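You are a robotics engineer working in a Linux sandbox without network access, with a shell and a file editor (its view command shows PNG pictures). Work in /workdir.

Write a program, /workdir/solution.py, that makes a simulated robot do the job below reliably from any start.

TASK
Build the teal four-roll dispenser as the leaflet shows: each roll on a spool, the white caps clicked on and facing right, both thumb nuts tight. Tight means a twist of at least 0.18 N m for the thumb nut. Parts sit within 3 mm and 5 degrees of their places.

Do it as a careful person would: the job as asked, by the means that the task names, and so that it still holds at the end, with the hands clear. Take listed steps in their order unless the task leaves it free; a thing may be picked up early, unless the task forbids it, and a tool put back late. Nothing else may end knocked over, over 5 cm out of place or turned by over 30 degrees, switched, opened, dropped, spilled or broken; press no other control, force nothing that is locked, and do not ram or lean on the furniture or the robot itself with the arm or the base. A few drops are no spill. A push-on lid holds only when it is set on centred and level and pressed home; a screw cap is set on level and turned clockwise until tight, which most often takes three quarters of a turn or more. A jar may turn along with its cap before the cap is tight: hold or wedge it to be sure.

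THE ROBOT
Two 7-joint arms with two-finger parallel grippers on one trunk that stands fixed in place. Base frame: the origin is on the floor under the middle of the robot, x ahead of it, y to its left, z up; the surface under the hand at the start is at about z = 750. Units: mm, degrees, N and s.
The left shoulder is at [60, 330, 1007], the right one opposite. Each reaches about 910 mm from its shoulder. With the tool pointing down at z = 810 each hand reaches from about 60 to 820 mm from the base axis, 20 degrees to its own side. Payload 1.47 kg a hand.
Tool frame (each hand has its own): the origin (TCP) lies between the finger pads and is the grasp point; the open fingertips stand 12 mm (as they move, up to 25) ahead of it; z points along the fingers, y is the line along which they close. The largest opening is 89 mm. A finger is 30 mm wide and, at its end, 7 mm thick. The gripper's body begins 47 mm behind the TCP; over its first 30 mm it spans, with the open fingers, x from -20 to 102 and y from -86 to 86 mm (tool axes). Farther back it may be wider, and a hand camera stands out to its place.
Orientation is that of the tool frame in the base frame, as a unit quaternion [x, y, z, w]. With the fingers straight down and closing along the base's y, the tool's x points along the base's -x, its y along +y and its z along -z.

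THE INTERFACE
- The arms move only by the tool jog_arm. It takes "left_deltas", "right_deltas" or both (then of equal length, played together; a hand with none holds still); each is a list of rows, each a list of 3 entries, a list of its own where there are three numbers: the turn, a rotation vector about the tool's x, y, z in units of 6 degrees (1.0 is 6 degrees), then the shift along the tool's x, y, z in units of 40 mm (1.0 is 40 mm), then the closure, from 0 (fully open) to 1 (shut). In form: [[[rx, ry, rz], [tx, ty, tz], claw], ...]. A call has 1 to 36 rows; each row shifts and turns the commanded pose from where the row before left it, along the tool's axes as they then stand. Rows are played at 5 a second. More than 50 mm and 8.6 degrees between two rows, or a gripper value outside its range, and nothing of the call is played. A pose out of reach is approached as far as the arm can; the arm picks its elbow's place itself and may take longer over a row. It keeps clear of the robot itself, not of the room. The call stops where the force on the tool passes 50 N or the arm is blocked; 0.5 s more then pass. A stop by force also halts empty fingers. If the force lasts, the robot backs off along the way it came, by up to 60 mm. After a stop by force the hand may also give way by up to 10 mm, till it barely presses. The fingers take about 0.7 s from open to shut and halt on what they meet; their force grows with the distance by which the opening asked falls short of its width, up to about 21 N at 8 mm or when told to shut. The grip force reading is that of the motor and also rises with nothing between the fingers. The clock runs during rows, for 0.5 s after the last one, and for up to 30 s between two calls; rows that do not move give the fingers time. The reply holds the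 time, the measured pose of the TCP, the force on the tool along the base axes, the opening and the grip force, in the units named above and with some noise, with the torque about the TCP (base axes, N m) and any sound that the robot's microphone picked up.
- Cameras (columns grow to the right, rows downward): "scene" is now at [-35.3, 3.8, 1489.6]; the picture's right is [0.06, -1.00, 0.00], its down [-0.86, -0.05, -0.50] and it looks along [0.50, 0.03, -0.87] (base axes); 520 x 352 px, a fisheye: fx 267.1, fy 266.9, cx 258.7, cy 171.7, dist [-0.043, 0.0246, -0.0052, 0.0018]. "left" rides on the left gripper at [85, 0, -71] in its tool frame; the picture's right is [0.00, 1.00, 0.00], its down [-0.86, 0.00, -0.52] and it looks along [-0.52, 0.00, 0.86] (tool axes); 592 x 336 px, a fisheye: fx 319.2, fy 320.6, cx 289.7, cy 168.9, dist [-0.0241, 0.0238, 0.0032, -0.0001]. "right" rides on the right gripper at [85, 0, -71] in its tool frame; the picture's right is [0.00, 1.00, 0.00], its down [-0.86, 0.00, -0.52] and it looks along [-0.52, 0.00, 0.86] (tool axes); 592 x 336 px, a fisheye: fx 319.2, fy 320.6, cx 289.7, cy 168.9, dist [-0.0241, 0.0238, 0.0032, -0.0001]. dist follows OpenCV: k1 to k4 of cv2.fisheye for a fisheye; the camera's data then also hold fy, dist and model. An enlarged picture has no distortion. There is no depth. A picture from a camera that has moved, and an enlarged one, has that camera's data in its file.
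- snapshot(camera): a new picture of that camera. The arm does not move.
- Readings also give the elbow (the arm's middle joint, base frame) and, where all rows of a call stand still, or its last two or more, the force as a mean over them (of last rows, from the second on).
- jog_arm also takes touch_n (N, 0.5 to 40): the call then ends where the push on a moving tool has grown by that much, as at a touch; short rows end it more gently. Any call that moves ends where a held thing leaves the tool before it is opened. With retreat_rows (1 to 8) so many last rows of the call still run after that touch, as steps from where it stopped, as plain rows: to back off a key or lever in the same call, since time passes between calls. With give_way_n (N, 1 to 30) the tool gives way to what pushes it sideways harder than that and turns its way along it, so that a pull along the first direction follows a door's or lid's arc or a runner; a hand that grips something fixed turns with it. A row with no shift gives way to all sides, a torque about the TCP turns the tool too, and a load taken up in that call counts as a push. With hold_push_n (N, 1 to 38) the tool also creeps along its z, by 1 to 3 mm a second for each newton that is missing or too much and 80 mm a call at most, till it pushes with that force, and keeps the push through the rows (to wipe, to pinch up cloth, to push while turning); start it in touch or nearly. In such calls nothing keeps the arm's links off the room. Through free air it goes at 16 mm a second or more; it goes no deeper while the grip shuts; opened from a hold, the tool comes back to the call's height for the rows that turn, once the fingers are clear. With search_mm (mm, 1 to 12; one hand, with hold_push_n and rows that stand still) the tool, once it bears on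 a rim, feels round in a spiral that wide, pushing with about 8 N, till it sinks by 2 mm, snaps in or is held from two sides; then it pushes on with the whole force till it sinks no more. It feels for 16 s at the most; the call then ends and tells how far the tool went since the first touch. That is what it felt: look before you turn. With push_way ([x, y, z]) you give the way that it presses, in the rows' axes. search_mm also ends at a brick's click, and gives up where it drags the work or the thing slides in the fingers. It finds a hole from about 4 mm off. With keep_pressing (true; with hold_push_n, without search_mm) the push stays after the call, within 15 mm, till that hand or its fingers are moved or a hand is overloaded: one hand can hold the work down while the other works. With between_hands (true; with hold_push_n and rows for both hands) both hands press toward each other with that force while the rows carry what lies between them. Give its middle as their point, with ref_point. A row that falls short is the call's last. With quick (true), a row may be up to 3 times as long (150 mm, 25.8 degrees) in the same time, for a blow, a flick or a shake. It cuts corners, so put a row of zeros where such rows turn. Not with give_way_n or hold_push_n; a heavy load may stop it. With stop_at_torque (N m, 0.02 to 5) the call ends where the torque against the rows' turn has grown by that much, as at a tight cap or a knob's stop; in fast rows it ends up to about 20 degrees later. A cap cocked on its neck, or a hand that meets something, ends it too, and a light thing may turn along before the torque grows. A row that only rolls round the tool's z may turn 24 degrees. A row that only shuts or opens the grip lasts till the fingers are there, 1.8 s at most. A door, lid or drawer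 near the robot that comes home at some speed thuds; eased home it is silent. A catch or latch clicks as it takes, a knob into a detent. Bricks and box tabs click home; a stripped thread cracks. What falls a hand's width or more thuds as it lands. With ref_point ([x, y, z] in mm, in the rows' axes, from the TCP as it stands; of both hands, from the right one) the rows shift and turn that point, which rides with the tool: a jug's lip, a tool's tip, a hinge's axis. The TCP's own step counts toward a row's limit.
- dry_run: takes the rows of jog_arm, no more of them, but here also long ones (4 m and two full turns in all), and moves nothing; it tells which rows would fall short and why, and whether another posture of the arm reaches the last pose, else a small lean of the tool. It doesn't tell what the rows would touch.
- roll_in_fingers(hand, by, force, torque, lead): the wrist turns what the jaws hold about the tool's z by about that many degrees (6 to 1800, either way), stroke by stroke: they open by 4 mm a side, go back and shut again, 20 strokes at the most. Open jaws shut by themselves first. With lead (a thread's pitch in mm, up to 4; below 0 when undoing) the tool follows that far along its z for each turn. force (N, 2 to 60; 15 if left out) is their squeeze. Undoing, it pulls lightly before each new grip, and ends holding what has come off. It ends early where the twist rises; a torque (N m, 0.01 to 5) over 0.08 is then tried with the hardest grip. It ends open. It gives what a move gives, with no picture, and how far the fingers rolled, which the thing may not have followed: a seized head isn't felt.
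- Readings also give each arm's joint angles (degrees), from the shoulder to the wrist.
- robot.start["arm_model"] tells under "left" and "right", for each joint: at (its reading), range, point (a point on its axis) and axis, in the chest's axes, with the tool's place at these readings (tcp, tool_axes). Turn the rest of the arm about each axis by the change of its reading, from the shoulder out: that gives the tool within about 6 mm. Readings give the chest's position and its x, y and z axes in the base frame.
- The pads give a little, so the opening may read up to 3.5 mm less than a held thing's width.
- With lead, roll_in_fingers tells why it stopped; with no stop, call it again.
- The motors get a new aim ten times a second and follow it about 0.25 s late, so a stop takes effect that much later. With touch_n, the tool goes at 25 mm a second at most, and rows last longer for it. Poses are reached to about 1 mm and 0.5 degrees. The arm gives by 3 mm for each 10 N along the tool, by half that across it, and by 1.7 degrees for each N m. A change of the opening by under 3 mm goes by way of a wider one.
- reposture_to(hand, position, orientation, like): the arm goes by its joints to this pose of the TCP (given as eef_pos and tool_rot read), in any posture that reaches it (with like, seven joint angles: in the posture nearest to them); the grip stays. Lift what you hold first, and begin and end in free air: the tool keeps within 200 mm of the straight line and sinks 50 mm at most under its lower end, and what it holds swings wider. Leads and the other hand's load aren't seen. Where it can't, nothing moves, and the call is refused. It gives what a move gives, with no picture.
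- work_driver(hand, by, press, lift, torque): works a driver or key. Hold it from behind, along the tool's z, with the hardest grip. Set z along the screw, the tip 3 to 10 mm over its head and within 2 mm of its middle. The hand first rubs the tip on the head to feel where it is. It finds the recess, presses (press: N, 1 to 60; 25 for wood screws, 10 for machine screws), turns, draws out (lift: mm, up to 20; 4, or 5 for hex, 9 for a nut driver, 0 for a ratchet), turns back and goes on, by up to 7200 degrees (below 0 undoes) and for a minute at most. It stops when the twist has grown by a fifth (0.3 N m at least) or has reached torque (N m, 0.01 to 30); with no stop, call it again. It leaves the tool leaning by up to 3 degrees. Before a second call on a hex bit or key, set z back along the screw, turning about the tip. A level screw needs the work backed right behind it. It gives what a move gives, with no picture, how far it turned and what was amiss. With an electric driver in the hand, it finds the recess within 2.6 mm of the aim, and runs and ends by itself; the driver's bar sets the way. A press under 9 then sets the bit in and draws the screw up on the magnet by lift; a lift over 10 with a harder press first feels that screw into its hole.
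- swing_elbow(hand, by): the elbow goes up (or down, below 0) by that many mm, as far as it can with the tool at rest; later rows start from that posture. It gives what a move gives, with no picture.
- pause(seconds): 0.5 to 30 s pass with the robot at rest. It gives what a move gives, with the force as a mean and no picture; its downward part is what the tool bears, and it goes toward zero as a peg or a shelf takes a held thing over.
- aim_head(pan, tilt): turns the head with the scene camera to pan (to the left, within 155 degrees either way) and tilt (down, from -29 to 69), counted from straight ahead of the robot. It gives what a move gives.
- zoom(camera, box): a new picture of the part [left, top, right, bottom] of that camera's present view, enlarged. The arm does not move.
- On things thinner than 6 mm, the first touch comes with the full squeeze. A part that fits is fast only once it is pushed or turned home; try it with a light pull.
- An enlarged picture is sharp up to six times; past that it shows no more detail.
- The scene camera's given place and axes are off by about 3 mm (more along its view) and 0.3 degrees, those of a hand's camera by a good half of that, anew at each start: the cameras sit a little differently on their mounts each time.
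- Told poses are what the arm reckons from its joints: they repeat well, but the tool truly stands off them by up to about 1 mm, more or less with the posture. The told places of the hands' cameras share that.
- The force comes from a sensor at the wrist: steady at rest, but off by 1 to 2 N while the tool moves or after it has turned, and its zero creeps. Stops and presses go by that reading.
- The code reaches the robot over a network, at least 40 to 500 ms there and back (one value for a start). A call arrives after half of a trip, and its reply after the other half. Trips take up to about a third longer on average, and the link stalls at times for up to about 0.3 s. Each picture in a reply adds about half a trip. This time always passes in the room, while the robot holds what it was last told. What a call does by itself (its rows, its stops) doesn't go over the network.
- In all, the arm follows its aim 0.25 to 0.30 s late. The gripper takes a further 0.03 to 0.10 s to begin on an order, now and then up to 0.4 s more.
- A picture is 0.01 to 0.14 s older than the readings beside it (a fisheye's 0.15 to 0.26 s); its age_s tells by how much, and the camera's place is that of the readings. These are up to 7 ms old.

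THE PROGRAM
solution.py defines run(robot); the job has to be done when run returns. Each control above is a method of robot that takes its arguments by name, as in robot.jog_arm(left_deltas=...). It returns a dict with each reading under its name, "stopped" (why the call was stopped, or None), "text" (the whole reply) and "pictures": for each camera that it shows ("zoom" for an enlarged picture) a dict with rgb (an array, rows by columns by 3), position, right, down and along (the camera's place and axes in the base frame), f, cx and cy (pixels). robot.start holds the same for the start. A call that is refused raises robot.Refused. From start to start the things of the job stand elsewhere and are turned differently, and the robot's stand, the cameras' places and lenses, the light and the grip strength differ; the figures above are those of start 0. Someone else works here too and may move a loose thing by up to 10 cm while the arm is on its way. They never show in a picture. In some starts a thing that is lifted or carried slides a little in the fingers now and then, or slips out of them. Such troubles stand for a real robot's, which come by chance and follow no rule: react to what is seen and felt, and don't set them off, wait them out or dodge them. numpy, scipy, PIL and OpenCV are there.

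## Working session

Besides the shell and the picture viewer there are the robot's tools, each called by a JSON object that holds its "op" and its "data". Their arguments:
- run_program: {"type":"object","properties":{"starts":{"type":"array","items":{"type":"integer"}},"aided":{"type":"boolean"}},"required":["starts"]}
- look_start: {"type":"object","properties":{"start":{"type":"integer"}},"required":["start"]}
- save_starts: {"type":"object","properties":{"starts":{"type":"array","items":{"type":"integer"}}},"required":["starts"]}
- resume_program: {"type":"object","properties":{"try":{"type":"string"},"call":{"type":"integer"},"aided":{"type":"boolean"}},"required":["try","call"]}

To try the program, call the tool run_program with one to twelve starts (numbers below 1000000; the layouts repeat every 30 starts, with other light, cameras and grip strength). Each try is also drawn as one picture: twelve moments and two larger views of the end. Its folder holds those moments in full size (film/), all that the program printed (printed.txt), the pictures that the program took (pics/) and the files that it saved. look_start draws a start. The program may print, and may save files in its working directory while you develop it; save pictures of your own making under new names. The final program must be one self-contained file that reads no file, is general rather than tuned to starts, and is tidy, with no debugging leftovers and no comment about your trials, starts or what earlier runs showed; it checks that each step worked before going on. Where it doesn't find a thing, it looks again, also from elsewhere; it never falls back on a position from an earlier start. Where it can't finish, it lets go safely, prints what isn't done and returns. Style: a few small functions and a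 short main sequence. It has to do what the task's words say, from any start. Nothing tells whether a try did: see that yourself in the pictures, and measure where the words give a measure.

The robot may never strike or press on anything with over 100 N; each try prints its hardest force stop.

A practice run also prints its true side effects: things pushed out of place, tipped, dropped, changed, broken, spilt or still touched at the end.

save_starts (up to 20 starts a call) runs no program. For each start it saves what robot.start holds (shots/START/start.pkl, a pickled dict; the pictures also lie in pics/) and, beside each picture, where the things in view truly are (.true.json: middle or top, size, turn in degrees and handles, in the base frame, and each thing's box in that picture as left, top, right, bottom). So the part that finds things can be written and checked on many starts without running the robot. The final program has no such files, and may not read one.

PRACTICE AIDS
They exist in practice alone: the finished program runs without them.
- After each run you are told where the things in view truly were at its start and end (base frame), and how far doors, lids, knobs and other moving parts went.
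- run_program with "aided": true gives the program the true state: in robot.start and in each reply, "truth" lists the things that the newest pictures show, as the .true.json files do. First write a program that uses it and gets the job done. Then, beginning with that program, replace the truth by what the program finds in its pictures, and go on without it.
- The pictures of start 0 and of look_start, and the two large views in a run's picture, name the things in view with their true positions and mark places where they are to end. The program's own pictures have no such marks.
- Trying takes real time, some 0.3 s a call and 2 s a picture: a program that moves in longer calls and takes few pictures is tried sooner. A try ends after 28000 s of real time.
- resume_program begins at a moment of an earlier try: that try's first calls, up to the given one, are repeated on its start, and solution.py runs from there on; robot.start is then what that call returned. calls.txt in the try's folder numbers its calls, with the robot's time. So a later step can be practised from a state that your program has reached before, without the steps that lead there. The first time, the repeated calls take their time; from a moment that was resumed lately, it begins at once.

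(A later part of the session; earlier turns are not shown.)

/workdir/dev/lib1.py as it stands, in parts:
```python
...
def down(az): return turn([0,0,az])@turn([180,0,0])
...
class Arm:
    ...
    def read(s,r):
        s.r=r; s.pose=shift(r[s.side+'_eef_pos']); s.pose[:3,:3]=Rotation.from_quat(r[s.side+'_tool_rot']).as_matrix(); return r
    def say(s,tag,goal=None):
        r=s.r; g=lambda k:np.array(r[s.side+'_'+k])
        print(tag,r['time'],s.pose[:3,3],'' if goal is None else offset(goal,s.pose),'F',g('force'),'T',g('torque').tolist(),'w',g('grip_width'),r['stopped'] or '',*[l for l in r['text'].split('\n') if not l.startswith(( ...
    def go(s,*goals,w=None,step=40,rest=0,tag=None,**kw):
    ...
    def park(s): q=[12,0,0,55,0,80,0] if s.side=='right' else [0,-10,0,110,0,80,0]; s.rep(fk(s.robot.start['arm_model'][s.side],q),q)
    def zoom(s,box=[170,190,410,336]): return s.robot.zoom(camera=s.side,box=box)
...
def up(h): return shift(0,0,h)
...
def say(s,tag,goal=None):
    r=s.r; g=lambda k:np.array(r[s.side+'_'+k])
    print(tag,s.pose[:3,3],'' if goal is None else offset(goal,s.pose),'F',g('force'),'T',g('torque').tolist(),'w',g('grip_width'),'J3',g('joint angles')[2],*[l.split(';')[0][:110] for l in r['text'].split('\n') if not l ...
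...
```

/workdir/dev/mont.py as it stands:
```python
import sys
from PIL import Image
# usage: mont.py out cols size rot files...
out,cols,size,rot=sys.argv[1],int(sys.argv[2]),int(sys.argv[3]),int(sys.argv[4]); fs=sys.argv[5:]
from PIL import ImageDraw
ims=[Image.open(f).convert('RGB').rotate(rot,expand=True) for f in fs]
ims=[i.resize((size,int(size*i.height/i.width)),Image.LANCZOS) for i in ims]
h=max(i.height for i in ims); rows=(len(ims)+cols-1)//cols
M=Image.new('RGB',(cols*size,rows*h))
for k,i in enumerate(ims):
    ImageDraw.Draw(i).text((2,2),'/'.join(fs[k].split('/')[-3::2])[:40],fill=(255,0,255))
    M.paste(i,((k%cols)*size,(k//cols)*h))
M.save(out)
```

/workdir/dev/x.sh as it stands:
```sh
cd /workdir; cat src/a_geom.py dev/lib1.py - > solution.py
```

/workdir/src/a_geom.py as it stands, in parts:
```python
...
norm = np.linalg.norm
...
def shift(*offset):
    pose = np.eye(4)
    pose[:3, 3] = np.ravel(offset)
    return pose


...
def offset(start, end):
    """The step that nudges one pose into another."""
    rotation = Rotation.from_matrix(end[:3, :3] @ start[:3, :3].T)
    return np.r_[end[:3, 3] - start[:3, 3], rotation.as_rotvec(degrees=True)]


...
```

{"op": "run_program", "data": {"starts": [0], "aided": true}}

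```text
start 0: the program ran to its end; ended at 82 s after 42 calls; force stops 0; side effects: none; picture: runs/013_start0/film.png
truly, at the start (base frame, mm): reel support middle [762.0, -122.0, 785.0], turned 180.0 degrees; reel support middle [720.0, -122.0, 785.0], turned 180.0 degrees; reel support middle [678.0, -122.0, 785.0], turned 180.0 degrees; tape spool middle [640.0, 133.0, 771.0], turned 180.0 degrees; orange tape roll middle [708.0, -33.0, 759.0], turned 180.0 degrees; tape spool middle [570.0, 133.0, 771.0], turned -180.0 degrees; green tape roll middle [298.0, 154.0, 759.0], turned -84.0 degrees; tape spool middle [497.0, 165.0, 765.0], turned 69.0 degrees; cream tape roll middle [817.0, 111.0, 759.0], turned -124.0 degrees; tape spool middle [430.0, 133.0, 771.0], turned -180.0 degrees; blue tape roll middle [794.0, -39.0, 759.0], turned -103.0 degrees; tear plate middle [533.0, 59.0, 764.0], turned 172.0 degrees; spool cap middle [323.0, 43.0, 765.0], turned -180.0 degrees; spool cap middle [323.0, -27.0, 765.0], turned 180.0 degrees; spool cap middle [323.0, -97.0, 765.0], turned 180.0 degrees; spool cap middle [299.0, -162.0, 761.0], turned -174.0 degrees
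truly, at the end (base frame, mm): reel support middle [762.0, -122.0, 785.0], turned 180.0 degrees; reel support middle [535.0, -112.0, 787.0], turned -179.0 degrees; reel support middle [492.0, -112.0, 787.0], turned -179.0 degrees; tape spool middle [640.0, 133.0, 771.0], turned 180.0 degrees; orange tape roll middle [708.0, -33.0, 759.0], turned 180.0 degrees; tape spool middle [570.0, 133.0, 771.0], turned -180.0 degrees; green tape roll middle [298.0, 154.0, 759.0], turned -84.0 degrees; tape spool middle [497.0, 165.0, 765.0], turned 69.0 degrees; cream tape roll middle [817.0, 111.0, 759.0], turned -124.0 degrees; tape spool middle [430.0, 133.0, 771.0], turned -180.0 degrees; blue tape roll middle [794.0, -39.0, 759.0], turned -103.0 degrees; tear plate middle [533.0, 59.0, 764.0], turned 172.0 degrees; spool cap middle [323.0, 43.0, 765.0], turned -180.0 degrees; spool cap middle [323.0, -27.0, 765.0], turned 180.0 degrees; spool cap middle [323.0, -97.0, 765.0], turned 180.0 degrees; spool cap middle [299.0, -162.0, 761.0], turned -174.0 degrees
 14.0 J3 -15.3
hover [ 491.9 -109.   833.4] [-0.1  0.  -1.6  0.   0.2  0. ] F [-0.1 -0.1 -0.6] T [0.01, -0.01, 0.0] w 14.0 J3 -15.4
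hover [ 491.8 -108.6  831.8] [-0.2  0.4  0.8 -0.1 -0.4  0. ] F [ 0.1 -0.1 -0.6] T [0.01, 0.02, 0.0] w 14.0 J3 -15.5
touch [ 492.  -108.2  813.4] [0.  0.8 3.4 0.  0.2 0. ] F [ 0.  -0.2  0.2] T [-0.02, 0.0, 0.01] w 14.0 J3 -14.7 stopped in row 11 (right hand): the force on the tool changed by as much as was asked
search [ 491.6 -112.3  813. ]  F [-0.3  0.5  9.5] T [-0.03, 0.03, -0.03] w 14.0 J3 -12.9 the right tool went since the first touch: [-0.9, -3.9, -0.2]
push [ 492.  -111.   798.9]  F [-5.6 -0.5 22. ] T [-0.08, 0.22, 0.09] w 14.0 J3 -12.2
pull [ 491.7 -111.3  799. ] [-0.3 -0.3 -2.9  0.2  0.   0. ] F [-0.3  0.   1.8] T [0.01, 0.05, -0.01] w 14.0 J3 -11.9 stopped in row 2 (right hand): the force on the tool changed by as much as was asked
open [ 491.7 -111.3  799. ]  F [ 0.  -0.2  0.5] T [0.02, 0.01, 0.0] w 28.1 J3 -11.9
pre [ 719.3 -122.3  849.3] [-0.7 -0.3 -1.7  0.   0.3  0.2] F [-0.4  0.1  0.2] T [-0.01, -0.05, -0.01] w 28.1 J3 -12.0
at [ 720.2 -121.7  811.4] [ 0.2  0.3  0.4 -0.1 -0.1  0.2] F [0.2 0.1 0. ] T [-0.01, 0.01, 0.0] w 28.1 J3 -11.5
shut [ 720.1 -121.6  811.5]  F [0.  0.1 0.1] T [-0.02, 0.0, 0.01] w 14.0 J3 -11.5
lift [ 720.4 -122.   825.1] [ 0.4  0.  -0.9 -0.1 -0.1  0.2] F [ 0.2 -0.1 -1. ] T [-0.01, 0.04, 0.0] w 14.0 J3 -11.5
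hover [ 536.3 -108.   835.9] [-0.2  1.   0.9  0.1  0.1 -0.4] F [ 0.4 -0.1 -0.5] T [0.01, 0.06, 0.0] w 14.0 J3 -11.9
hover [ 536.2 -109.2  830.8] [-0.3 -0.2 -0.2  0.1  0.1  0.2] F [ 0.   0.1 -0.4] T [-0.02, -0.01, 0.01] w 14.0 J3 -11.7
touch [ 537.2 -108.7  827.5] [ 0.7  0.3 17.5  0.1  0.1  0.2] F [ 0.1 -0.2  0.7] T [-0.01, 0.0, -0.01] w 14.0 J3 -11.5 stopped in row 5 (right hand): the force on the tool changed by as much as was asked
search [ 534.6 -110.6  813.3]  F [ 0.  -0.2  0.6] T [0.02, 0.04, 0.0] w 14.0 J3 -10.7 the right tool went since the first touch: [-3.3, -2.1, -14.1] stopped in row 10 (right hand): it sank and bears again, or is held from two sides
push [ 535.4 -108.6  800.6]  F [-9.9 -3.  22.4] T [0.0, 0.37, -0.01] w 14.0 J3 -10.1
pull [ 534.9 -109.4  800.7] [-0.5 -0.8 -2.9 -0.  -0.   0.1] F [-0.1  1.   1. ] T [0.06, 0.04, 0.0] w 14.0 J3 -9.8 stopped in row 2 (right hand): the force on the tool changed by as much as was asked
open [ 535.1 -110.4  800.8]  F [0.3 0.2 0.1] T [-0.03, 0.05, 0.0] w 28.1 J3 -10.0
[34.3, 14.4, -10.3, 111.0, 3.3, 54.6, -67.5] [167.0, -268.1, 1278.1]
```

```bash
cd /workdir && cut -c1-330 runs/013_start0/printed.txt | head -13
```

```text
ik [ 31.2  40.9 -20.   68.6  13.6  72.8 -78.2] 0.0
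to [ 678.4 -122.   919.7]  F [-0.2  0.7 -0.1] T [-0.12, -0.03, 0.0] w 88.9 J3 -17.7
pre [ 677.3 -121.8  850.3] [-0.7  0.2 -0.7  0.   0.2  0. ] F [-0.5  0.5 -0.2] T [-0.08, -0.07, 0.01] w 27.7 J3 -16.2
at [ 678.5 -121.7  811.4] [0.5 0.3 0.4 0.  0.2 0. ] F [-0.2  0.2  0. ] T [-0.02, -0.03, 0.0] w 27.7 J3 -15.2
shut [ 678.5 -121.9  811.4]  F [-0.1  0.4  0. ] T [-0.07, -0.04, 0.01] w 14.0 J3 -15.2
lift [ 677.9 -121.9  826.7] [-0.1  0.1  0.7  0.   0.   0. ] F [ 0.2  0.  -0.4] T [-0.01, 0.03, -0.01] w 14.0 J3 -15.3
hover [ 491.9 -109.   833.4] [-0.1  0.  -1.6  0.   0.2  0. ] F [-0.1 -0.1 -0.6] T [0.01, -0.01, 0.0] w 14.0 J3 -15.4
hover [ 491.8 -108.6  831.8] [-0.2  0.4  0.8 -0.1 -0.4  0. ] F [ 0.1 -0.1 -0.6] T [0.01, 0.02, 0.0] w 14.0 J3 -15.5
touch [ 492.  -108.2  813.4] [0.  0.8 3.4 0.  0.2 0. ] F [ 0.  -0.2  0.2] T [-0.02, 0.0, 0.01] w 14.0 J3 -14.7 stopped in row 11 (right hand): the force on the tool changed by as much as was asked
search [ 491.6 -112.3  813. ]  F [-0.3  0.5  9.5] T [-0.03, 0.03, -0.03] w 14.0 J3 -12.9 the right tool went since the first touch: [-0.9, -3.9, -0.2]
push [ 492.  -111.   798.9]  F [-5.6 -0.5 22. ] T [-0.08, 0.22, 0.09] w 14.0 J3 -12.2
pull [ 491.7 -111.3  799. ] [-0.3 -0.3 -2.9  0.2  0.   0. ] F [-0.3  0.   1.8] T [0.01, 0.05, -0.01] w 14.0 J3 -11.9 stopped in row 2 (right hand): the force on the tool changed by as much as was asked
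open [ 491.7 -111.3  799. ]  F [ 0.  -0.2  0.5] T [0.02, 0.01, 0.0] w 28.1 J3 -11.9
```

```bash
cd /workdir && cat >> dev/lib1.py <<'EOF'
def settle(s,T,show=False):
    for i in range(6):
        s.go(T,rest=1); e=offset(T,s.pose)
        if show: print('  ',e)
        if norm(e[:2])<.3: break
Arm.settle=settle
EOF
sh dev/x.sh <<'EOF'
def run(robot):
    L,R=Arm(robot,'left'),Arm(robot,'right'); R.park(); L.park(); robot.aim_head(pan=-8,tilt=50)
    R.to(shift(678,-122,920)@down(90),-20)
    G=shift(678,-122,811)@down(90); P=shift(492,-109,813)@down(90)
    R.go(up(40)@G,w=28); R.go(G); R.settle(G,1); R.go(w=0,rest=3)
    R.go(up(15)@G,step=6); R.go(up(85)@G,up(83)@P,up(22)@P); R.settle(up(18)@P,1)
    R.go(up(-3)@P,touch_n=2,step=2,tag='touch')
    for f in (4,8,14):
        R.go(up(5)@R.pose,touch_n=3,step=1,tag='pull')
        R.go(up(-12)@R.pose,touch_n=f,step=1,tag='push%d'%f)
    R.go(up(5)@R.pose,touch_n=3,step=1,tag='pull')
    R.go(up(-12)@R.pose,touch_n=8,step=1,tag='push')
    R.go(w=28,rest=2); R.go(up(125)@P); R.park()
    # plate
    G=shift(533,59,780)@down(172); P=shift(535,-9,823)@down(180)
    L.to(up(130)@G); L.go(up(40)@G,w=40); L.go(G); L.settle(G,1); L.go(w=0,rest=3,tag='shut'); L.zoom([100,60,480,336])
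    L.go(up(90)@G,up(45)@P,up(20)@P); L.settle(up(18)@P,1); L.zoom([100,60,480,336])
    L.go(up(-5)@P,touch_n=4,step=2,tag='touch'); L.go(up(-3)@L.pose,touch_n=10,step=1,tag='push'); L.go(up(4)@L.pose,touch_n=3,step=1,tag='pull'); L.go(up(-8)@L.pose,touch_n=6,step=1,tag='push')
    L.go(w=40,rest=2); L.go(up(60)@P); L.zoom([100,60,480,336])
EOF
```

```text
(no output)
```

{"op": "run_program", "data": {"starts": [0], "aided": true}}

```text
start 0: the program ran to its end; ended at 85 s after 53 calls; force stops 0; side effects: none; picture: runs/014_start0/film.png
truly, at the start (base frame, mm): reel support middle [762.0, -122.0, 785.0], turned 180.0 degrees; reel support middle [720.0, -122.0, 785.0], turned 180.0 degrees; reel support middle [678.0, -122.0, 785.0], turned 180.0 degrees; tape spool middle [640.0, 133.0, 771.0], turned 180.0 degrees; orange tape roll middle [708.0, -33.0, 759.0], turned 180.0 degrees; tape spool middle [570.0, 133.0, 771.0], turned -180.0 degrees; green tape roll middle [298.0, 154.0, 759.0], turned -84.0 degrees; tape spool middle [497.0, 165.0, 765.0], turned 69.0 degrees; cream tape roll middle [817.0, 111.0, 759.0], turned -124.0 degrees; tape spool middle [430.0, 133.0, 771.0], turned -180.0 degrees; blue tape roll middle [794.0, -39.0, 759.0], turned -103.0 degrees; tear plate middle [533.0, 59.0, 764.0], turned 172.0 degrees; spool cap middle [323.0, 43.0, 765.0], turned -180.0 degrees; spool cap middle [323.0, -27.0, 765.0], turned 180.0 degrees; spool cap middle [323.0, -97.0, 765.0], turned 180.0 degrees; spool cap middle [299.0, -162.0, 761.0], turned -174.0 degrees
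truly, at the end (base frame, mm): reel support middle [762.0, -122.0, 785.0], turned 180.0 degrees; reel support middle [720.0, -122.0, 785.0], turned 180.0 degrees; reel support middle [492.0, -109.0, 787.0], turned -180.0 degrees; tape spool middle [640.0, 133.0, 771.0], turned 180.0 degrees; orange tape roll middle [708.0, -33.0, 759.0], turned 180.0 degrees; tape spool middle [570.0, 133.0, 771.0], turned -180.0 degrees; green tape roll middle [298.0, 154.0, 759.0], turned -84.0 degrees; tape spool middle [497.0, 165.0, 765.0], turned 69.0 degrees; cream tape roll middle [817.0, 111.0, 759.0], turned -124.0 degrees; tape spool middle [430.0, 133.0, 771.0], turned -180.0 degrees; blue tape roll middle [794.0, -39.0, 759.0], turned -103.0 degrees; tear plate middle [534.0, -9.0, 807.0], turned 180.0 degrees; spool cap middle [323.0, 43.0, 765.0], turned -180.0 degrees; spool cap middle [323.0, -27.0, 765.0], turned 180.0 degrees; spool cap middle [323.0, -97.0, 765.0], turned 180.0 degrees; spool cap middle [299.0, -162.0, 761.0], turned -174.0 degrees
ight hand): the force on the tool changed by as much as was asked
pull [ 492.3 -108.9  817.8] [-0.1  0.  -0.2  0.   0.   0. ] F [ 0.3 -0.1 -0.7] T [0.01, 0.05, -0.02] w 14.0 J3 -17.0
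push4 [ 492.6 -108.7  813.2] [0.3 0.2 7.4 0.  0.  0. ] F [-0.2  0.6  0.6] T [-0.12, -0.03, 0.0] w 14.0 J3 -16.8 stopped in row 8 (right hand): the force on the tool changed by as much as was asked
pull [ 492.3 -109.4  818.2] [-0.3 -0.7  0.   0.   0.   0. ] F [ 0.  -0.7 -0.8] T [0.13, 0.0, -0.01] w 14.0 J3 -16.9
push8 [ 492.3 -108.8  812.9] [0.  0.6 6.7 0.  0.  0. ] F [-0.1  0.4  1.1] T [-0.09, -0.02, 0.01] w 14.0 J3 -16.6 stopped in row 11 (right hand): the force on the tool changed by as much as was asked
pull [ 492.  -109.2  817.8] [-0.3 -0.4 -0.1  0.   0.   0. ] F [ 0.2 -0.1 -0.7] T [0.02, 0.04, -0.01] w 14.0 J3 -16.7
push14 [ 492.6 -108.8  812.9] [0.6 0.4 7.1 0.  0.  0. ] F [ 0.  -0.1  1.1] T [-0.06, 0.06, -0.01] w 14.0 J3 -16.3 stopped in row 12 (right hand): the force on the tool changed by as much as was asked
pull [ 492.1 -108.8  818. ] [-0.5  0.   0.1  0.   0.   0. ] F [ 0.2  0.4 -0.6] T [-0.07, -0.01, 0.0] w 14.0 J3 -16.4
push [ 492.6 -109.3  813. ] [ 0.5 -0.5  7.   0.   0.   0. ] F [-0.2 -0.4  0.2] T [0.0, -0.03, 0.0] w 14.0 J3 -16.1 stopped in row 11 (right hand): the force on the tool changed by as much as was asked
ik [  29.8   17.3    0.   104.5   -0.    58.2 -158.2] 0.0
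   [ 0.6  0.   0.1  0.2 -0.1  0.1]
   [-1.4 -0.5  0.2 -0.   0.  -0.3]
   [ 0.6  0.3  0.2 -0.   0.  -0.3]
   [ 0.6  0.3  0.2 -0.   0.   0.3]
   [-0.5 -0.3 -0.3 -0.   0.  -0.3]
   [ 0.6  0.5  0.  -0.   0.   0.3]
shut [533.5  59.4 779.9]  F [-0.2  0.4  0.5] T [-0.01, 0.11, -0.01] w 24.1 J3 1.6
   [ 0.1 -0.3 -0.1  0.1 -0.   0. ]
   [ 0.   1.2  0.5  0.1 -0.   0. ]
   [ 0.2 -0.8  0.  -0.5  0.1 -0.1]
   [ 0.3  0.2 -0.4  0.1 -0.   0. ]
   [-0.7  0.3  0.   0.1 -0.   0. ]
   [ 0.3 -1.1  0.7  0.1  0.  -0.1]
touch [535.5  -8.2 829.1] [ 0.5  0.8 11.1  0.1  0.1 -0.1] F [-0.1 -0.3 -1.4] T [0.0, -0.02, 0.0] w 24.1 J3 3.9 stopped in row 8 (left hand): the force on the tool changed by as much as was asked
push [535.8  -8.3 829. ] [ 0.3 -0.1  2.9 -0.  -0.2  0.1] F [1.1 0.9 2.9] T [0.07, -0.06, -0.01] w 24.1 J3 3.8
pull [535.1  -8.1 830.2] [-0.7  0.2 -2.8  0.   0.2  0. ] F [ 0.5 -0.1 -1.4] T [0.04, -0.03, 0.01] w 24.1 J3 3.9
push [535.5  -8.4 828.9] [ 0.4 -0.3  6.7 -0.  -0.1 -0. ] F [0.1 0.3 0.2] T [0.03, -0.04, 0.02] w 24.1 J3 4.0 stopped in row 5 (left hand): the force on the tool changed by as much as was asked
```

```bash
cd /workdir && head -16 runs/014_start0/printed.txt | cut -c1-150; sh dev/x.sh <<'EOF'
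def run(robot):
    L,R=Arm(robot,'left'),Arm(robot,'right'); L.w=40
    P=L.pose.copy()
    def show(t): print(t,offset(P,L.pose),np.array(L.r['left_joint angles']))
    for i in range(6): L.read(robot.pause(seconds=.5)); show('p')
    for d in (.2,-.2):
      for i in range(8): L.go(shift(d,0,0)@L.pose); show('x%+.1f'%d)
    for i in range(4): L.read(robot.pause(seconds=1)); show('p')
EOF
```

```text
ik [ 31.2  40.9 -20.   68.6  13.6  72.8 -78.2] 0.0
   [-0.7 -0.3 -0.1 -0.4  0.2  0.3]
   [-0.1  0.2  0.2  0.  -0.3 -0.2]
   [ 0.5  0.2  0.   0.1  0.1 -0.2]
   [-0.8  0.4 -0.1  0.1 -0.4 -0.1]
   [ 0.3  0.  -0.2 -0.4  0.2 -0.2]
   [ 0.   0.   0.5  0.1  0.1 -0.2]
touch [ 492.4 -108.9  813. ] [0.4 0.1 3.  0.1 0.1 0.4] F [ 0.  -0.4  0.5] T [0.04, -0.02, 0.01] w 14.0 J3 -16.9 stopped in row 11 (right hand): the fo
pull [ 492.3 -108.9  817.8] [-0.1  0.  -0.2  0.   0.   0. ] F [ 0.3 -0.1 -0.7] T [0.01, 0.05, -0.02] w 14.0 J3 -17.0
push4 [ 492.6 -108.7  813.2] [0.3 0.2 7.4 0.  0.  0. ] F [-0.2  0.6  0.6] T [-0.12, -0.03, 0.0] w 14.0 J3 -16.8 stopped in row 8 (right hand): the for
pull [ 492.3 -109.4  818.2] [-0.3 -0.7  0.   0.   0.   0. ] F [ 0.  -0.7 -0.8] T [0.13, 0.0, -0.01] w 14.0 J3 -16.9
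push8 [ 492.3 -108.8  812.9] [0.  0.6 6.7 0.  0.  0. ] F [-0.1  0.4  1.1] T [-0.09, -0.02, 0.01] w 14.0 J3 -16.6 stopped in row 11 (right hand): the f
pull [ 492.  -109.2  817.8] [-0.3 -0.4 -0.1  0.   0.   0. ] F [ 0.2 -0.1 -0.7] T [0.02, 0.04, -0.01] w 14.0 J3 -16.7
push14 [ 492.6 -108.8  812.9] [0.6 0.4 7.1 0.  0.  0. ] F [ 0.  -0.1  1.1] T [-0.06, 0.06, -0.01] w 14.0 J3 -16.3 stopped in row 12 (right hand): the 
pull [ 492.1 -108.8  818. ] [-0.5  0.   0.1  0.   0.   0. ] F [ 0.2  0.4 -0.6] T [-0.07, -0.01, 0.0] w 14.0 J3 -16.4
push [ 492.6 -109.3  813. ] [ 0.5 -0.5  7.   0.   0.   0. ] F [-0.2 -0.4  0.2] T [0.0, -0.03, 0.0] w 14.0 J3 -16.1 stopped in row 11 (right hand): the
```

{"op": "resume_program", "data": {"try": "014_start0", "call": 52}}

```text
start 0: the program ran to its end; ended at 113 s after 26 calls; force stops 0; side effects: none; picture: runs/015_start0/film.png
truly, at the start (base frame, mm): reel support middle [762.0, -122.0, 785.0], turned 180.0 degrees; reel support middle [720.0, -122.0, 785.0], turned 180.0 degrees; reel support middle [678.0, -122.0, 785.0], turned 180.0 degrees; tape spool middle [640.0, 133.0, 771.0], turned 180.0 degrees; orange tape roll middle [708.0, -33.0, 759.0], turned 180.0 degrees; tape spool middle [570.0, 133.0, 771.0], turned -180.0 degrees; green tape roll middle [298.0, 154.0, 759.0], turned -84.0 degrees; tape spool middle [497.0, 165.0, 765.0], turned 69.0 degrees; cream tape roll middle [817.0, 111.0, 759.0], turned -124.0 degrees; tape spool middle [430.0, 133.0, 771.0], turned -180.0 degrees; blue tape roll middle [794.0, -39.0, 759.0], turned -103.0 degrees; tear plate middle [533.0, 59.0, 764.0], turned 172.0 degrees; spool cap middle [323.0, 43.0, 765.0], turned -180.0 degrees; spool cap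 middle [323.0, -27.0, 765.0], turned 180.0 degrees; spool cap middle [323.0, -97.0, 765.0], turned 180.0 degrees; spool cap middle [299.0, -162.0, 761.0], turned -174.0 degrees
truly, at the end (base frame, mm): reel support middle [762.0, -122.0, 785.0], turned 180.0 degrees; reel support middle [720.0, -122.0, 785.0], turned 180.0 degrees; reel support middle [492.0, -109.0, 787.0], turned -180.0 degrees; tape spool middle [640.0, 133.0, 771.0], turned 180.0 degrees; orange tape roll middle [708.0, -33.0, 759.0], turned 180.0 degrees; tape spool middle [570.0, 133.0, 771.0], turned -180.0 degrees; green tape roll middle [298.0, 154.0, 759.0], turned -84.0 degrees; tape spool middle [497.0, 165.0, 765.0], turned 69.0 degrees; cream tape roll middle [817.0, 111.0, 759.0], turned -124.0 degrees; tape spool middle [430.0, 133.0, 771.0], turned -180.0 degrees; blue tape roll middle [794.0, -39.0, 759.0], turned -103.0 degrees; tear plate middle [534.0, -9.0, 807.0], turned 180.0 degrees; spool cap middle [323.0, 43.0, 765.0], turned -180.0 degrees; spool cap middle [323.0, -27.0, 765.0], turned 180.0 degrees; spool cap middle [323.0, -97.0, 765.0], turned 180.0 degrees; spool cap middle [299.0, -162.0, 761.0], turned -174.0 degrees
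p [ 0.2 -0.1 -0.2  0.   0.   0. ] [  31.3   25.9    4.9   96.5   -2.4   57.3 -143. ]
p [ 0.2 -0.1 -0.1  0.   0.   0. ] [  31.3   25.9    4.9   96.5   -2.4   57.3 -143. ]
p [ 0.2 -0.1 -0.1  0.   0.   0. ] [  31.4   25.9    4.9   96.5   -2.4   57.3 -143. ]
p [ 0.2 -0.1 -0.1  0.   0.   0. ] [  31.4   25.9    4.9   96.5   -2.4   57.3 -143. ]
p [ 0.2 -0.1 -0.1  0.   0.   0. ] [  31.3   25.9    4.9   96.5   -2.4   57.3 -143. ]
p [ 0.2 -0.1 -0.1  0.   0.   0. ] [  31.4   25.9    4.9   96.5   -2.4   57.3 -143. ]
x+0.2 [ 0.2 -0.1 -0.1  0.   0.   0. ] [  31.4   25.9    4.9   96.5   -2.4   57.3 -143. ]
x+0.2 [ 0.2 -0.1 -0.1  0.   0.   0. ] [  31.4   25.9    4.9   96.5   -2.4   57.3 -143. ]
x+0.2 [ 0.2 -0.1 -0.1  0.   0.   0. ] [  31.4   25.9    4.9   96.5   -2.4   57.3 -143. ]
x+0.2 [1.3 0.  0.2 0.  0.  0. ] [  31.3   26.1    4.9   96.3   -2.4   57.4 -143. ]
x+0.2 [1.2 0.1 0.  0.  0.  0. ] [  31.3   26.1    4.9   96.3   -2.4   57.4 -143. ]
x+0.2 [1.2 0.1 0.1 0.  0.  0. ] [  31.3   26.1    4.9   96.3   -2.4   57.4 -143. ]
x+0.2 [1.2 0.  0.1 0.  0.  0. ] [  31.3   26.1    4.9   96.3   -2.4   57.4 -143. ]
x+0.2 [1.2 0.  0.1 0.  0.  0. ] [  31.3   26.1    4.9   96.3   -2.4   57.4 -143. ]
x-0.2 [1.2 0.1 0.1 0.  0.  0. ] [  31.3   26.1    4.9   96.3   -2.4   57.4 -143. ]
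x-0.2 [1.2 0.  0.1 0.  0.  0. ] [  31.3   26.1    4.9   96.3   -2.4   57.4 -143. ]
x-0.2 [1.2 0.  0.1 0.  0.  0. ] [  31.3   26.1    4.9   96.3   -2.4   57.4 -143. ]
x-0.2 [1.2 0.1 0.1 0.  0.  0. ] [  31.3   26.1    4.9   96.3   -2.4   57.4 -143. ]
x-0.2 [1.2 0.  0.1 0.  0.  0. ] [  31.3   26.1    4.9   96.3   -2.4   57.4 -143. ]
x-0.2 [1.1 0.1 0.  0.  0.  0. ] [  31.3   26.     4.9   96.3   -2.4   57.4 -143. ]
x-0.2 [0.3 0.1 0.  0.  0.  0. ] [  31.3   25.9    4.9   96.5   -2.4   57.3 -143. ]
x-0.2 [0.3 0.1 0.  0.  0.  0. ] [  31.3   25.9    4.9   96.5   -2.4   57.3 -143. ]
p [0.3 0.1 0.  0.  0.  0. ] [  31.3   25.9    4.9   96.5   -2.4   57.3 -143. ]
p [0.3 0.1 0.  0.  0.  0. ] [  31.3   25.9    4.9   96.5   -2.4   57.3 -143. ]
p [0.3 0.1 0.  0.  0.  0. ] [  31.3   25.9    4.9   96.5   -2.4   57.3 -143. ]
p [0.3 0.1 0.  0.  0.  0. ] [  31.3   25.9    4.9   96.5   -2.4   57.3 -143. ]
```

```bash
cd /workdir && sh dev/x.sh <<'EOF'
def run(robot):
    L,R=Arm(robot,'left'),Arm(robot,'right'); L.w=40
    for src,dst in (((383.5,3),(465,-9)),((404,-132),(605,-9))):
        G=shift(*src,780)@down(-45); P=shift(*dst,839)@down(-45)
        L.to(up(110)@G); L.go(up(30)@G,w=45); L.go(G,rest=1); L.go(w=0,rest=3,tag='shut'); L.zoom()
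        L.go(up(100)@G,up(40)@P,up(15)@P,rest=1,tag='hover'); L.zoom()
        L.go(up(-3)@P,touch_n=3,step=2,tag='touch'); L.zoom()
        for k in range(6):
            L.read(robot.roll_in_fingers(hand='left',by=360 if k<2 else 1000,lead=1,torque=.26)); L.say('roll'); L.zoom()
            if L.r['stopped']: print(L.r['text'][-500:]); break
        L.go(w=45,rest=1); L.go(up(50)@P); L.zoom([100,60,480,336])
EOF
```

```text
(no output)
```

{"op": "resume_program", "data": {"try": "014_start0", "call": 52}}

```text
start 0: the program ran to its end; ended at 278 s after 34 calls; force stops 1, the hardest at 50 N; side effects: none; picture: runs/016_start0/film.png
truly, at the start (base frame, mm): reel support middle [762.0, -122.0, 785.0], turned 180.0 degrees; reel support middle [720.0, -122.0, 785.0], turned 180.0 degrees; reel support middle [678.0, -122.0, 785.0], turned 180.0 degrees; tape spool middle [640.0, 133.0, 771.0], turned 180.0 degrees; orange tape roll middle [708.0, -33.0, 759.0], turned 180.0 degrees; tape spool middle [570.0, 133.0, 771.0], turned -180.0 degrees; green tape roll middle [298.0, 154.0, 759.0], turned -84.0 degrees; tape spool middle [497.0, 165.0, 765.0], turned 69.0 degrees; cream tape roll middle [817.0, 111.0, 759.0], turned -124.0 degrees; tape spool middle [430.0, 133.0, 771.0], turned -180.0 degrees; blue tape roll middle [794.0, -39.0, 759.0], turned -103.0 degrees; tear plate middle [533.0, 59.0, 764.0], turned 172.0 degrees; spool cap middle [323.0, 43.0, 765.0], turned -180.0 degrees; spool cap middle [323.0, -27.0, 765.0], turned 180.0 degrees; spool cap middle [323.0, -97.0, 765.0], turned 180.0 degrees; spool cap middle [299.0, -162.0, 761.0], turned -174.0 degrees
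truly, at the end (base frame, mm): reel support middle [762.0, -122.0, 785.0], turned 180.0 degrees; reel support middle [720.0, -122.0, 785.0], turned 180.0 degrees; reel support middle [492.0, -109.0, 787.0], turned -180.0 degrees; tape spool middle [640.0, 133.0, 771.0], turned 180.0 degrees; orange tape roll middle [708.0, -33.0, 759.0], turned 180.0 degrees; tape spool middle [570.0, 133.0, 771.0], turned -180.0 degrees; green tape roll middle [298.0, 154.0, 759.0], turned -84.0 degrees; tape spool middle [497.0, 165.0, 765.0], turned 69.0 degrees; cream tape roll middle [817.0, 111.0, 759.0], turned -124.0 degrees; tape spool middle [430.0, 133.0, 771.0], turned -180.0 degrees; blue tape roll middle [794.0, -39.0, 759.0], turned -103.0 degrees; tear plate middle [534.0, -9.0, 807.0], turned 180.0 degrees; spool cap middle [323.0, 43.0, 765.0], turned -180.0 degrees; spool cap middle [323.0, -27.0, 765.0], turned 180.0 degrees; spool cap middle [323.0, -97.0, 765.0], turned 180.0 degrees; spool cap middle [299.0, -162.0, 761.0], turned -174.0 degrees
3] [-0.2  0.7  9.3 -0.1 -0.1  0.1] F [ 0.3 -0.1  0.1] T [0.03, 0.05, 0.02] w 24.1 J3 -0.2 stopped in row 6 (left hand): the force on the tool changed by as much as was asked
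roll [464.9  -8.6 844.2]  F [-0.2 -0.3  0.1] T [0.04, -0.04, 0.0] w 37.4 J3 7.3 fingers rolled: 360.0 strokes: 4
roll [465.2  -8.5 843.1]  F [-6.4 -1.2 -1.5] T [0.06, -0.88, 0.07] w 37.4 J3 47.3 fingers rolled: 360.0 strokes: 3
roll [465.   -8.5 840.9]  F [-6.4 -1.4 -1.8] T [0.09, -0.9, 0.1] w 37.4 J3 49.7 fingers rolled: 910.0 strokes: 6
roll [464.5  -7.8 839.8]  F [-0.6 -0.8  0.1] T [0.11, -0.08, 0.01] w 37.4 J3 21.6 fingers rolled: 543.0 strokes: 6 stopped: the twist at the wrist rose to the torque asked for
9, 0.097, 0.381, -0.039]
right_force: [-0.7, 0.4, 0.0]
right_mean force: [-0.76, 0.49, -0.03]
right_torque: [-0.05, -0.07, -0.06]
right_grip_width: 28.4
right_gripper_force: 0.1
right_joint angles: [32.4, -0.1, -20.3, 55.1, -0.1, 79.9, 0.0]
right_elbow: [111.1, -318.9, 1299.9]
chest position: [-0.0, 0.0, 1007.0]
chest axes: [[1.0, 0.0, 0.0], [0.0, 1.0, 0.0], [0.0, 0.0, 1.0]]
head pan, tilt: [-8.1, 50.1]
fingers rolled: 543.0
strokes: 6
stopped: the twist at the wrist rose to the torque asked for
ik [53.3 24.3  0.  97.7 -0.  58.   8.3] 0.0
STOP [ 404.  -131.8  788.1] [ 0.   0.2  8.1  0.1 -0.3 -0. ] F [-0.4 -0.8  0.5] T [0.1, 0.0, 0.01] w 44.3 J3 1.4 stopped in row 2 (left hand): the force on the tool passed its limit at 50 N (the readings are from after the 
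shut [ 404.6 -131.6  789.2]  F [ 0.3 -0.5  2.8] T [0.09, -0.01, 0.0] w 0.0 J3 1.4
hover [604.6  -8.7 852.8] [-0.4  0.3 -1.2  0.1  0.2  0.1] F [-0.3 -0.5  0.3] T [0.08, -0.05, -0.01] w 0.0 J3 -1.4
touch [605.3  -8.9 844.3] [0.3 0.1 8.3 0.1 0.2 0.1] F [-0.2  0.2  0.8] T [0.0, 0.0, 0.01] w 0.0 J3 -1.3 stopped in row 7 (left hand): the force on the tool changed by as much as was asked
roll [605.4  -9.  844.3]  F [-0.1 -0.2  0.1] T [0.04, -0.02, 0.0] w 0.0 J3 -1.3 fingers rolled: 0.0 strokes: 0 stopped: the jaws are shut, and hold nothing
-0.04]
right_force: [-0.6, 0.7, 0.3]
right_mean force: [-0.64, 0.62, 0.11]
right_torque: [-0.09, -0.03, -0.08]
right_grip_width: 28.4
right_gripper_force: 0.1
right_joint angles: [32.3, -0.1, -20.3, 55.1, -0.1, 79.9, 0.0]
right_elbow: [111.1, -318.9, 1299.9]
chest position: [-0.0, 0.0, 1007.0]
chest axes: [[1.0, 0.0, 0.0], [0.0, 1.0, 0.0], [0.0, 0.0, 1.0]]
head pan, tilt: [-8.1, 50.1]
stops so far: 1, the hardest at 50 N
fingers rolled: 0.0
strokes: 0
stopped: the jaws are shut, and hold nothing
```

```bash
cd /workdir && head -5 runs/016_start0/printed.txt | cut -c1-200; tail -36 runs/016_start0/calls.txt | tr '\n' ';'; python3 dev/mont.py pics/m.png 4 400 0 $(ls runs/016_start0/pics/*zoom.png | tail -14 | head -12)
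```

```text
ik [ 45.3   3.6   0.  126.1  -0.   50.3   0.3] 0.0
shut [383.    2.3 780.5]  F [3.9 0.8 1.3] T [-0.02, 0.57, -0.06] w 24.1 J3 0.7
hover [465.2  -8.2 853. ] [ 0.2  0.8 -1.  -0.  -0.1 -0. ] F [4.5 0.9 0.5] T [-0.07, 0.62, -0.07] w 24.1 J3 -0.3
touch [464.8  -8.3 845.3] [-0.2  0.7  9.3 -0.1 -0.1  0.1] F [ 0.3 -0.1  0.1] T [0.03, 0.05, 0.02] w 24.1 J3 -0.2 stopped in row 6 (left hand): the force on the tool changed by as much as was asked
roll [464.9  -8.6 844.2]  F [-0.2 -0.3  0.1] T [0.04, -0.04, 0.0] w 37.4 J3 7.3 fingers rolled: 360.0 strokes: 4
51 83.7 s jog_arm;52 84.9 s jog_arm;53 88.8 s reposture_to;54 90.1 s jog_arm;55 91.2 s jog_arm;56 92.8 s jog_arm;57 93.0 s zoom;58 95.4 s jog_arm;59 95.5 s zoom;60 97.5 s jog_arm;61 97.7 s zoom;62 125.2 s roll_in_fingers;63 125.4 s zoom;64 145.0 s roll_in_fingers;65 145.1 s zoom;66 204.7 s roll_in_fingers;67 204.8 s zoom;68 258.2 s roll_in_fingers;69 258.4 s zoom;70 259.6 s jog_arm;71 261.0 s jog_arm;72 261.2 s zoom;73 262.8 s reposture_to;74 264.1 s jog_arm;75 265.1 s jog_arm;76 266.8 s jog_arm;77 266.9 s zoom;78 269.9 s jog_arm;79 270.1 s zoom;80 272.3 s jog_arm;81 272.4 s zoom;82 274.7 s roll_in_fingers;83 274.8 s zoom;84 276.2 s jog_arm;85 277.3 s jog_arm;86 277.4 s zoom;
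```

View /workdir/pics/m.png

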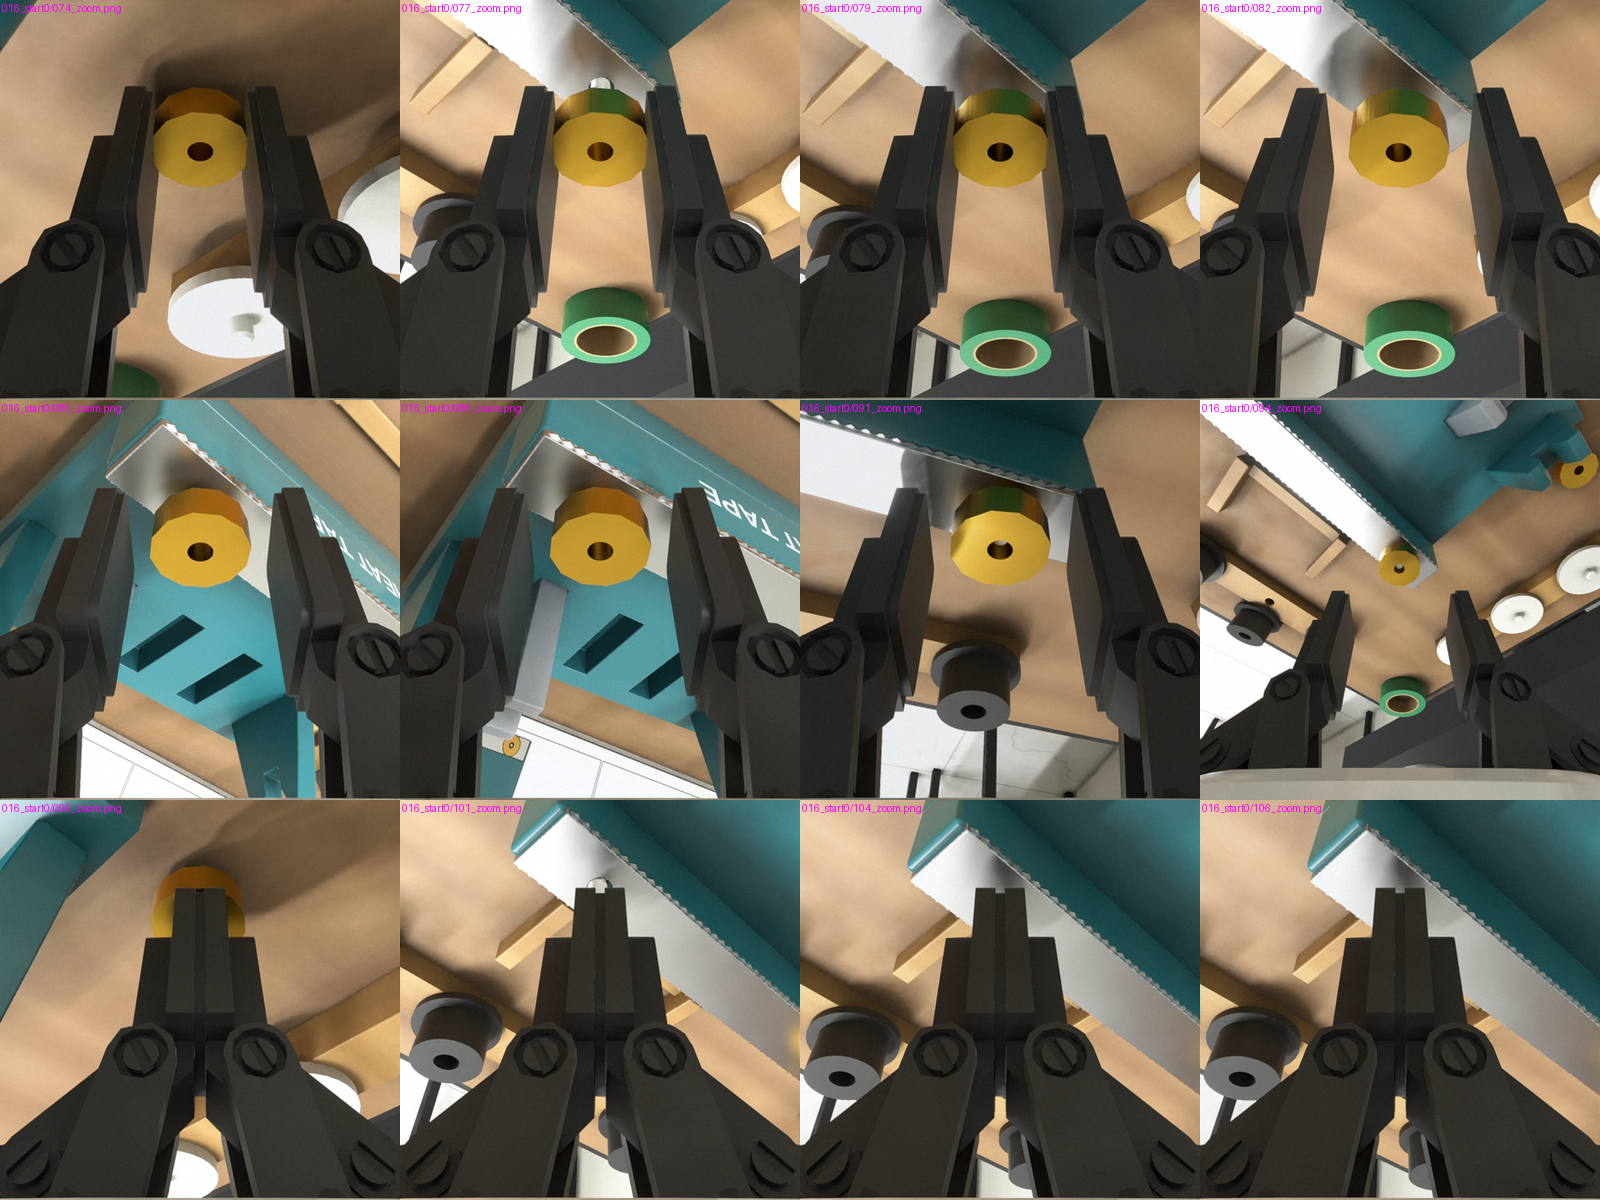

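```bash
cd /workdir && sh dev/x.sh <<'EOF'
def run(robot):
    L,R=Arm(robot,'left'),Arm(robot,'right'); L.w=45
    B=[140,160,440,336]
    G=shift(298,154,774)@down(180); P=shift(430,133,790)@down(180)
    L.to(up(120)@G); L.go(up(30)@G,w=76); L.go(G,rest=1); L.go(w=0,rest=3,tag='shut'); L.zoom(B)
    L.go(up(70)@G,up(50)@P,up(24)@P,rest=1,tag='hover'); L.zoom(B)
    L.go(up(-3)@P,touch_n=4,step=2,tag='touch')
    if L.pose[2,3]>793: L.go(rest=10,hold_push_n=10,search_mm=4,tag='search')
    L.go(up(3)@L.pose,touch_n=3,step=1,tag='pull'); L.zoom(B); L.go(up(-6)@L.pose,touch_n=10,step=1,tag='push')
    L.go(w=76,rest=2); L.go(up(80)@P)
    G=shift(323,43,785)@down(90); P=shift(430,133,805.4)@down(90)
    L.go(up(80)@G,up(30)@G,w=66); L.go(G,rest=1); L.go(w=0,rest=3,tag='shut'); L.zoom(B)
    L.go(up(15)@G,step=6); L.go(up(70)@G,up(50)@P,up(14)@P,rest=1,tag='hover'); L.zoom(B)
    L.go(up(-3)@P,touch_n=3,step=2,tag='touch')
    if L.pose[2,3]>812: L.go(rest=10,hold_push_n=8,search_mm=4,tag='search')
    for f in (8,12,16): L.go(rest=5,hold_push_n=f,tag='push'); L.zoom(B)
    L.go(up(4)@L.pose,step=1,tag='pull'); L.zoom(B); L.go(up(-8)@L.pose,touch_n=4,step=1,tag='push')
    L.go(w=66,rest=2); L.go(up(25)@P); L.go(w=14,rest=3); L.go(P,touch_n=4,step=2,tag='tips')
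    for f in (20,30): L.go(rest=5,hold_push_n=f,tag='push')
    L.go(up(60)@P); L.zoom([200,100,380,280])
    S=shift(492,-109,843)@down(0)
    L.go(up(90)@P,up(40)@S,up(10)@S,w=16); L.go(up(-3)@S,touch_n=4,step=2,tag='tips')
    for f in (20,35): L.go(rest=5,hold_push_n=f,tag='push')
    G=shift(492,-109,820)@down(90); L.go(up(20)@S,up(40)@G); L.go(w=30,rest=1); L.go(G,touch_n=8,tag='at'); L.go(w=0,rest=3); L.go(up(5)@L.pose,touch_n=3,step=1,tag='pull'); L.go(G,touch_n=4); L.go(w=30,rest=2); L.go(up(80)@G)
EOF
```

```text
(no output)
```

{"op": "resume_program", "data": {"try": "016_start0", "call": 71}}

```text
start 0: the program ran to its end; ended at 351 s after 54 calls; force stops 0; side effects: none; picture: runs/017_start0/film.png
truly, at the start (base frame, mm): reel support middle [762.0, -122.0, 785.0], turned 180.0 degrees; reel support middle [720.0, -122.0, 785.0], turned 180.0 degrees; reel support middle [678.0, -122.0, 785.0], turned 180.0 degrees; tape spool middle [640.0, 133.0, 771.0], turned 180.0 degrees; orange tape roll middle [708.0, -33.0, 759.0], turned 180.0 degrees; tape spool middle [570.0, 133.0, 771.0], turned -180.0 degrees; green tape roll middle [298.0, 154.0, 759.0], turned -84.0 degrees; tape spool middle [497.0, 165.0, 765.0], turned 69.0 degrees; cream tape roll middle [817.0, 111.0, 759.0], turned -124.0 degrees; tape spool middle [430.0, 133.0, 771.0], turned -180.0 degrees; blue tape roll middle [794.0, -39.0, 759.0], turned -103.0 degrees; tear plate middle [533.0, 59.0, 764.0], turned 172.0 degrees; spool cap middle [323.0, 43.0, 765.0], turned -180.0 degrees; spool cap middle [323.0, -27.0, 765.0], turned 180.0 degrees; spool cap middle [323.0, -97.0, 765.0], turned 180.0 degrees; spool cap middle [299.0, -162.0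, 761.0], turned -174.0 degrees
truly, at the end (base frame, mm): reel support middle [762.0, -122.0, 785.0], turned 180.0 degrees; reel support middle [720.0, -122.0, 785.0], turned 180.0 degrees; reel support middle [492.0, -109.0, 787.0], turned -180.0 degrees; tape spool middle [640.0, 133.0, 771.0], turned 180.0 degrees; orange tape roll middle [708.0, -33.0, 759.0], turned 180.0 degrees; tape spool middle [570.0, 133.0, 771.0], turned -180.0 degrees; green tape roll middle [431.0, 134.0, 775.0], turned -46.0 degrees; tape spool middle [497.0, 165.0, 765.0], turned 69.0 degrees; cream tape roll middle [817.0, 111.0, 759.0], turned -124.0 degrees; tape spool middle [431.0, 133.0, 771.0], turned -158.0 degrees; blue tape roll middle [794.0, -39.0, 759.0], turned -103.0 degrees; tear plate middle [534.0, -9.0, 807.0], turned 180.0 degrees; spool cap middle [334.0, 87.0, 760.0], turned -146.0 degrees; spool cap middle [323.0, -27.0, 765.0], turned 180.0 degrees; spool cap middle [323.0, -97.0, 765.0], turned 180.0 degrees; spool cap middle [299.0, -162.0, 761.0], turned -174.0 degrees
sh [367.2  83.6 834.8]  F [-0.1 -0.2 -0.2] T [0.03, -0.03, 0.0] w 47.9 J3 -67.0 left hand out of reach, approached as far as the arm can: row 2 (row 2: joint 2, 7 at its end (1 is at the sho
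push [365.8  82.8 830.7]  F [-0.1  0.   0. ] T [0.0, -0.03, 0.0] w 47.9 J3 -68.2 left hand out of reach, approached as far as the arm can: row 2 (row 2: joint 2, 7 at its end (1 is at the sho
push [364.4  81.9 826.2]  F [0.1 0.  0.1] T [0.0, 0.01, 0.0] w 47.9 J3 -69.1 left hand out of reach, approached as far as the arm can: row 1 (row 1: joint 2, 7 at its end (1 is at the sho
pull [365.5  82.7 830.1] [ 1.1  0.8 -0.1 -0.2  0.4 -0.3] F [-0.3 -0.1 -0.1] T [0.01, -0.05, 0.0] w 47.9 J3 -72.2
push [365.4  84.  821.4] [-0.1  1.3 -0.7  0.2  0.   0.5] F [ 0.3 -0.1  0.2] T [0.01, 0.04, 0.0] w 47.9 J3 -76.3
tips [372.1  92.3 817.2] [-57.9 -40.7  11.8   1.2   1.1   3.3] F [-0.4  0.1 -0.1] T [-0.02, -0.05, 0.0] w 14.0 J3 -75.8 left hand out of reach, approached as far as the arm can: row 4 (row 4: joint 7 at its end (1 is at the should
push [371.5  93.7 807.4]  F [-0.1  0.   0.1] T [0.0, -0.01, 0.0] w 14.0 J3 -77.4 left hand out of reach, approached as far as the arm can: row 2 (row 2: joint 7 at its end (1 is at the should
push [371.4  93.5 807.5]  F [ 0.3 -0.1 -0.2] T [0.01, 0.05, -0.01] w 14.0 J3 -76.2 left hand out of reach, approached as far as the arm can: row 1 (row 1: joint 7 at its end (1 is at the should
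tips [387.4 107.3 784.4] [-104.6  216.3  -55.6    8.3    1.2   97.6] F [-1.1 -0.8  0.5] T [0.0, -0.02, 0.0] w 15.5 J3 -78.3 stopped in row 20 (left hand): the force on the tool changed by as much as was asked
push [387.4 107.9 776.7]  F [-1.8 -0.4 20.6] T [-0.1, -0.44, -0.03] w 15.1 J3 -79.8
push [387.8 108.  776.5]  F [-2.4 -4.  25.6] T [-0.11, -0.5, -0.03] w 14.8 J3 -81.1 left hand out of reach, approached as far as the arm can: row 1 (row 1: joint 7 at its end (1 is at the should
at [392.2  98.4 776.2] [-99.8 207.4 -43.8   4.4   5.5   8.1] F [-0.9 -2.1  2.7] T [0.02, -0.05, -0.02] w 29.9 J3 -81.7 stopped in row 1 (left hand): the force on the tool changed by as much as was asked
pull [392.2 100.4 775.5] [-0.2  0.2 -5.  -0.2  0.1 -0.1] F [ 1.5 -0.1  3. ] T [-0.05, -0.02, 0.0] w 0.0 J3 -82.2 stopped in row 2 (left hand): the force on the tool changed by as much as was asked
STOP [392.3 100.2 775.5] [-99.7 209.2 -44.5   4.4   6.    8.2] F [0.2 1.4 3.5] T [0.0, -0.01, 0.01] w 0.0 J3 -82.3 stopped in row 1 (left hand): the force on the tool changed by as much as was asked
```

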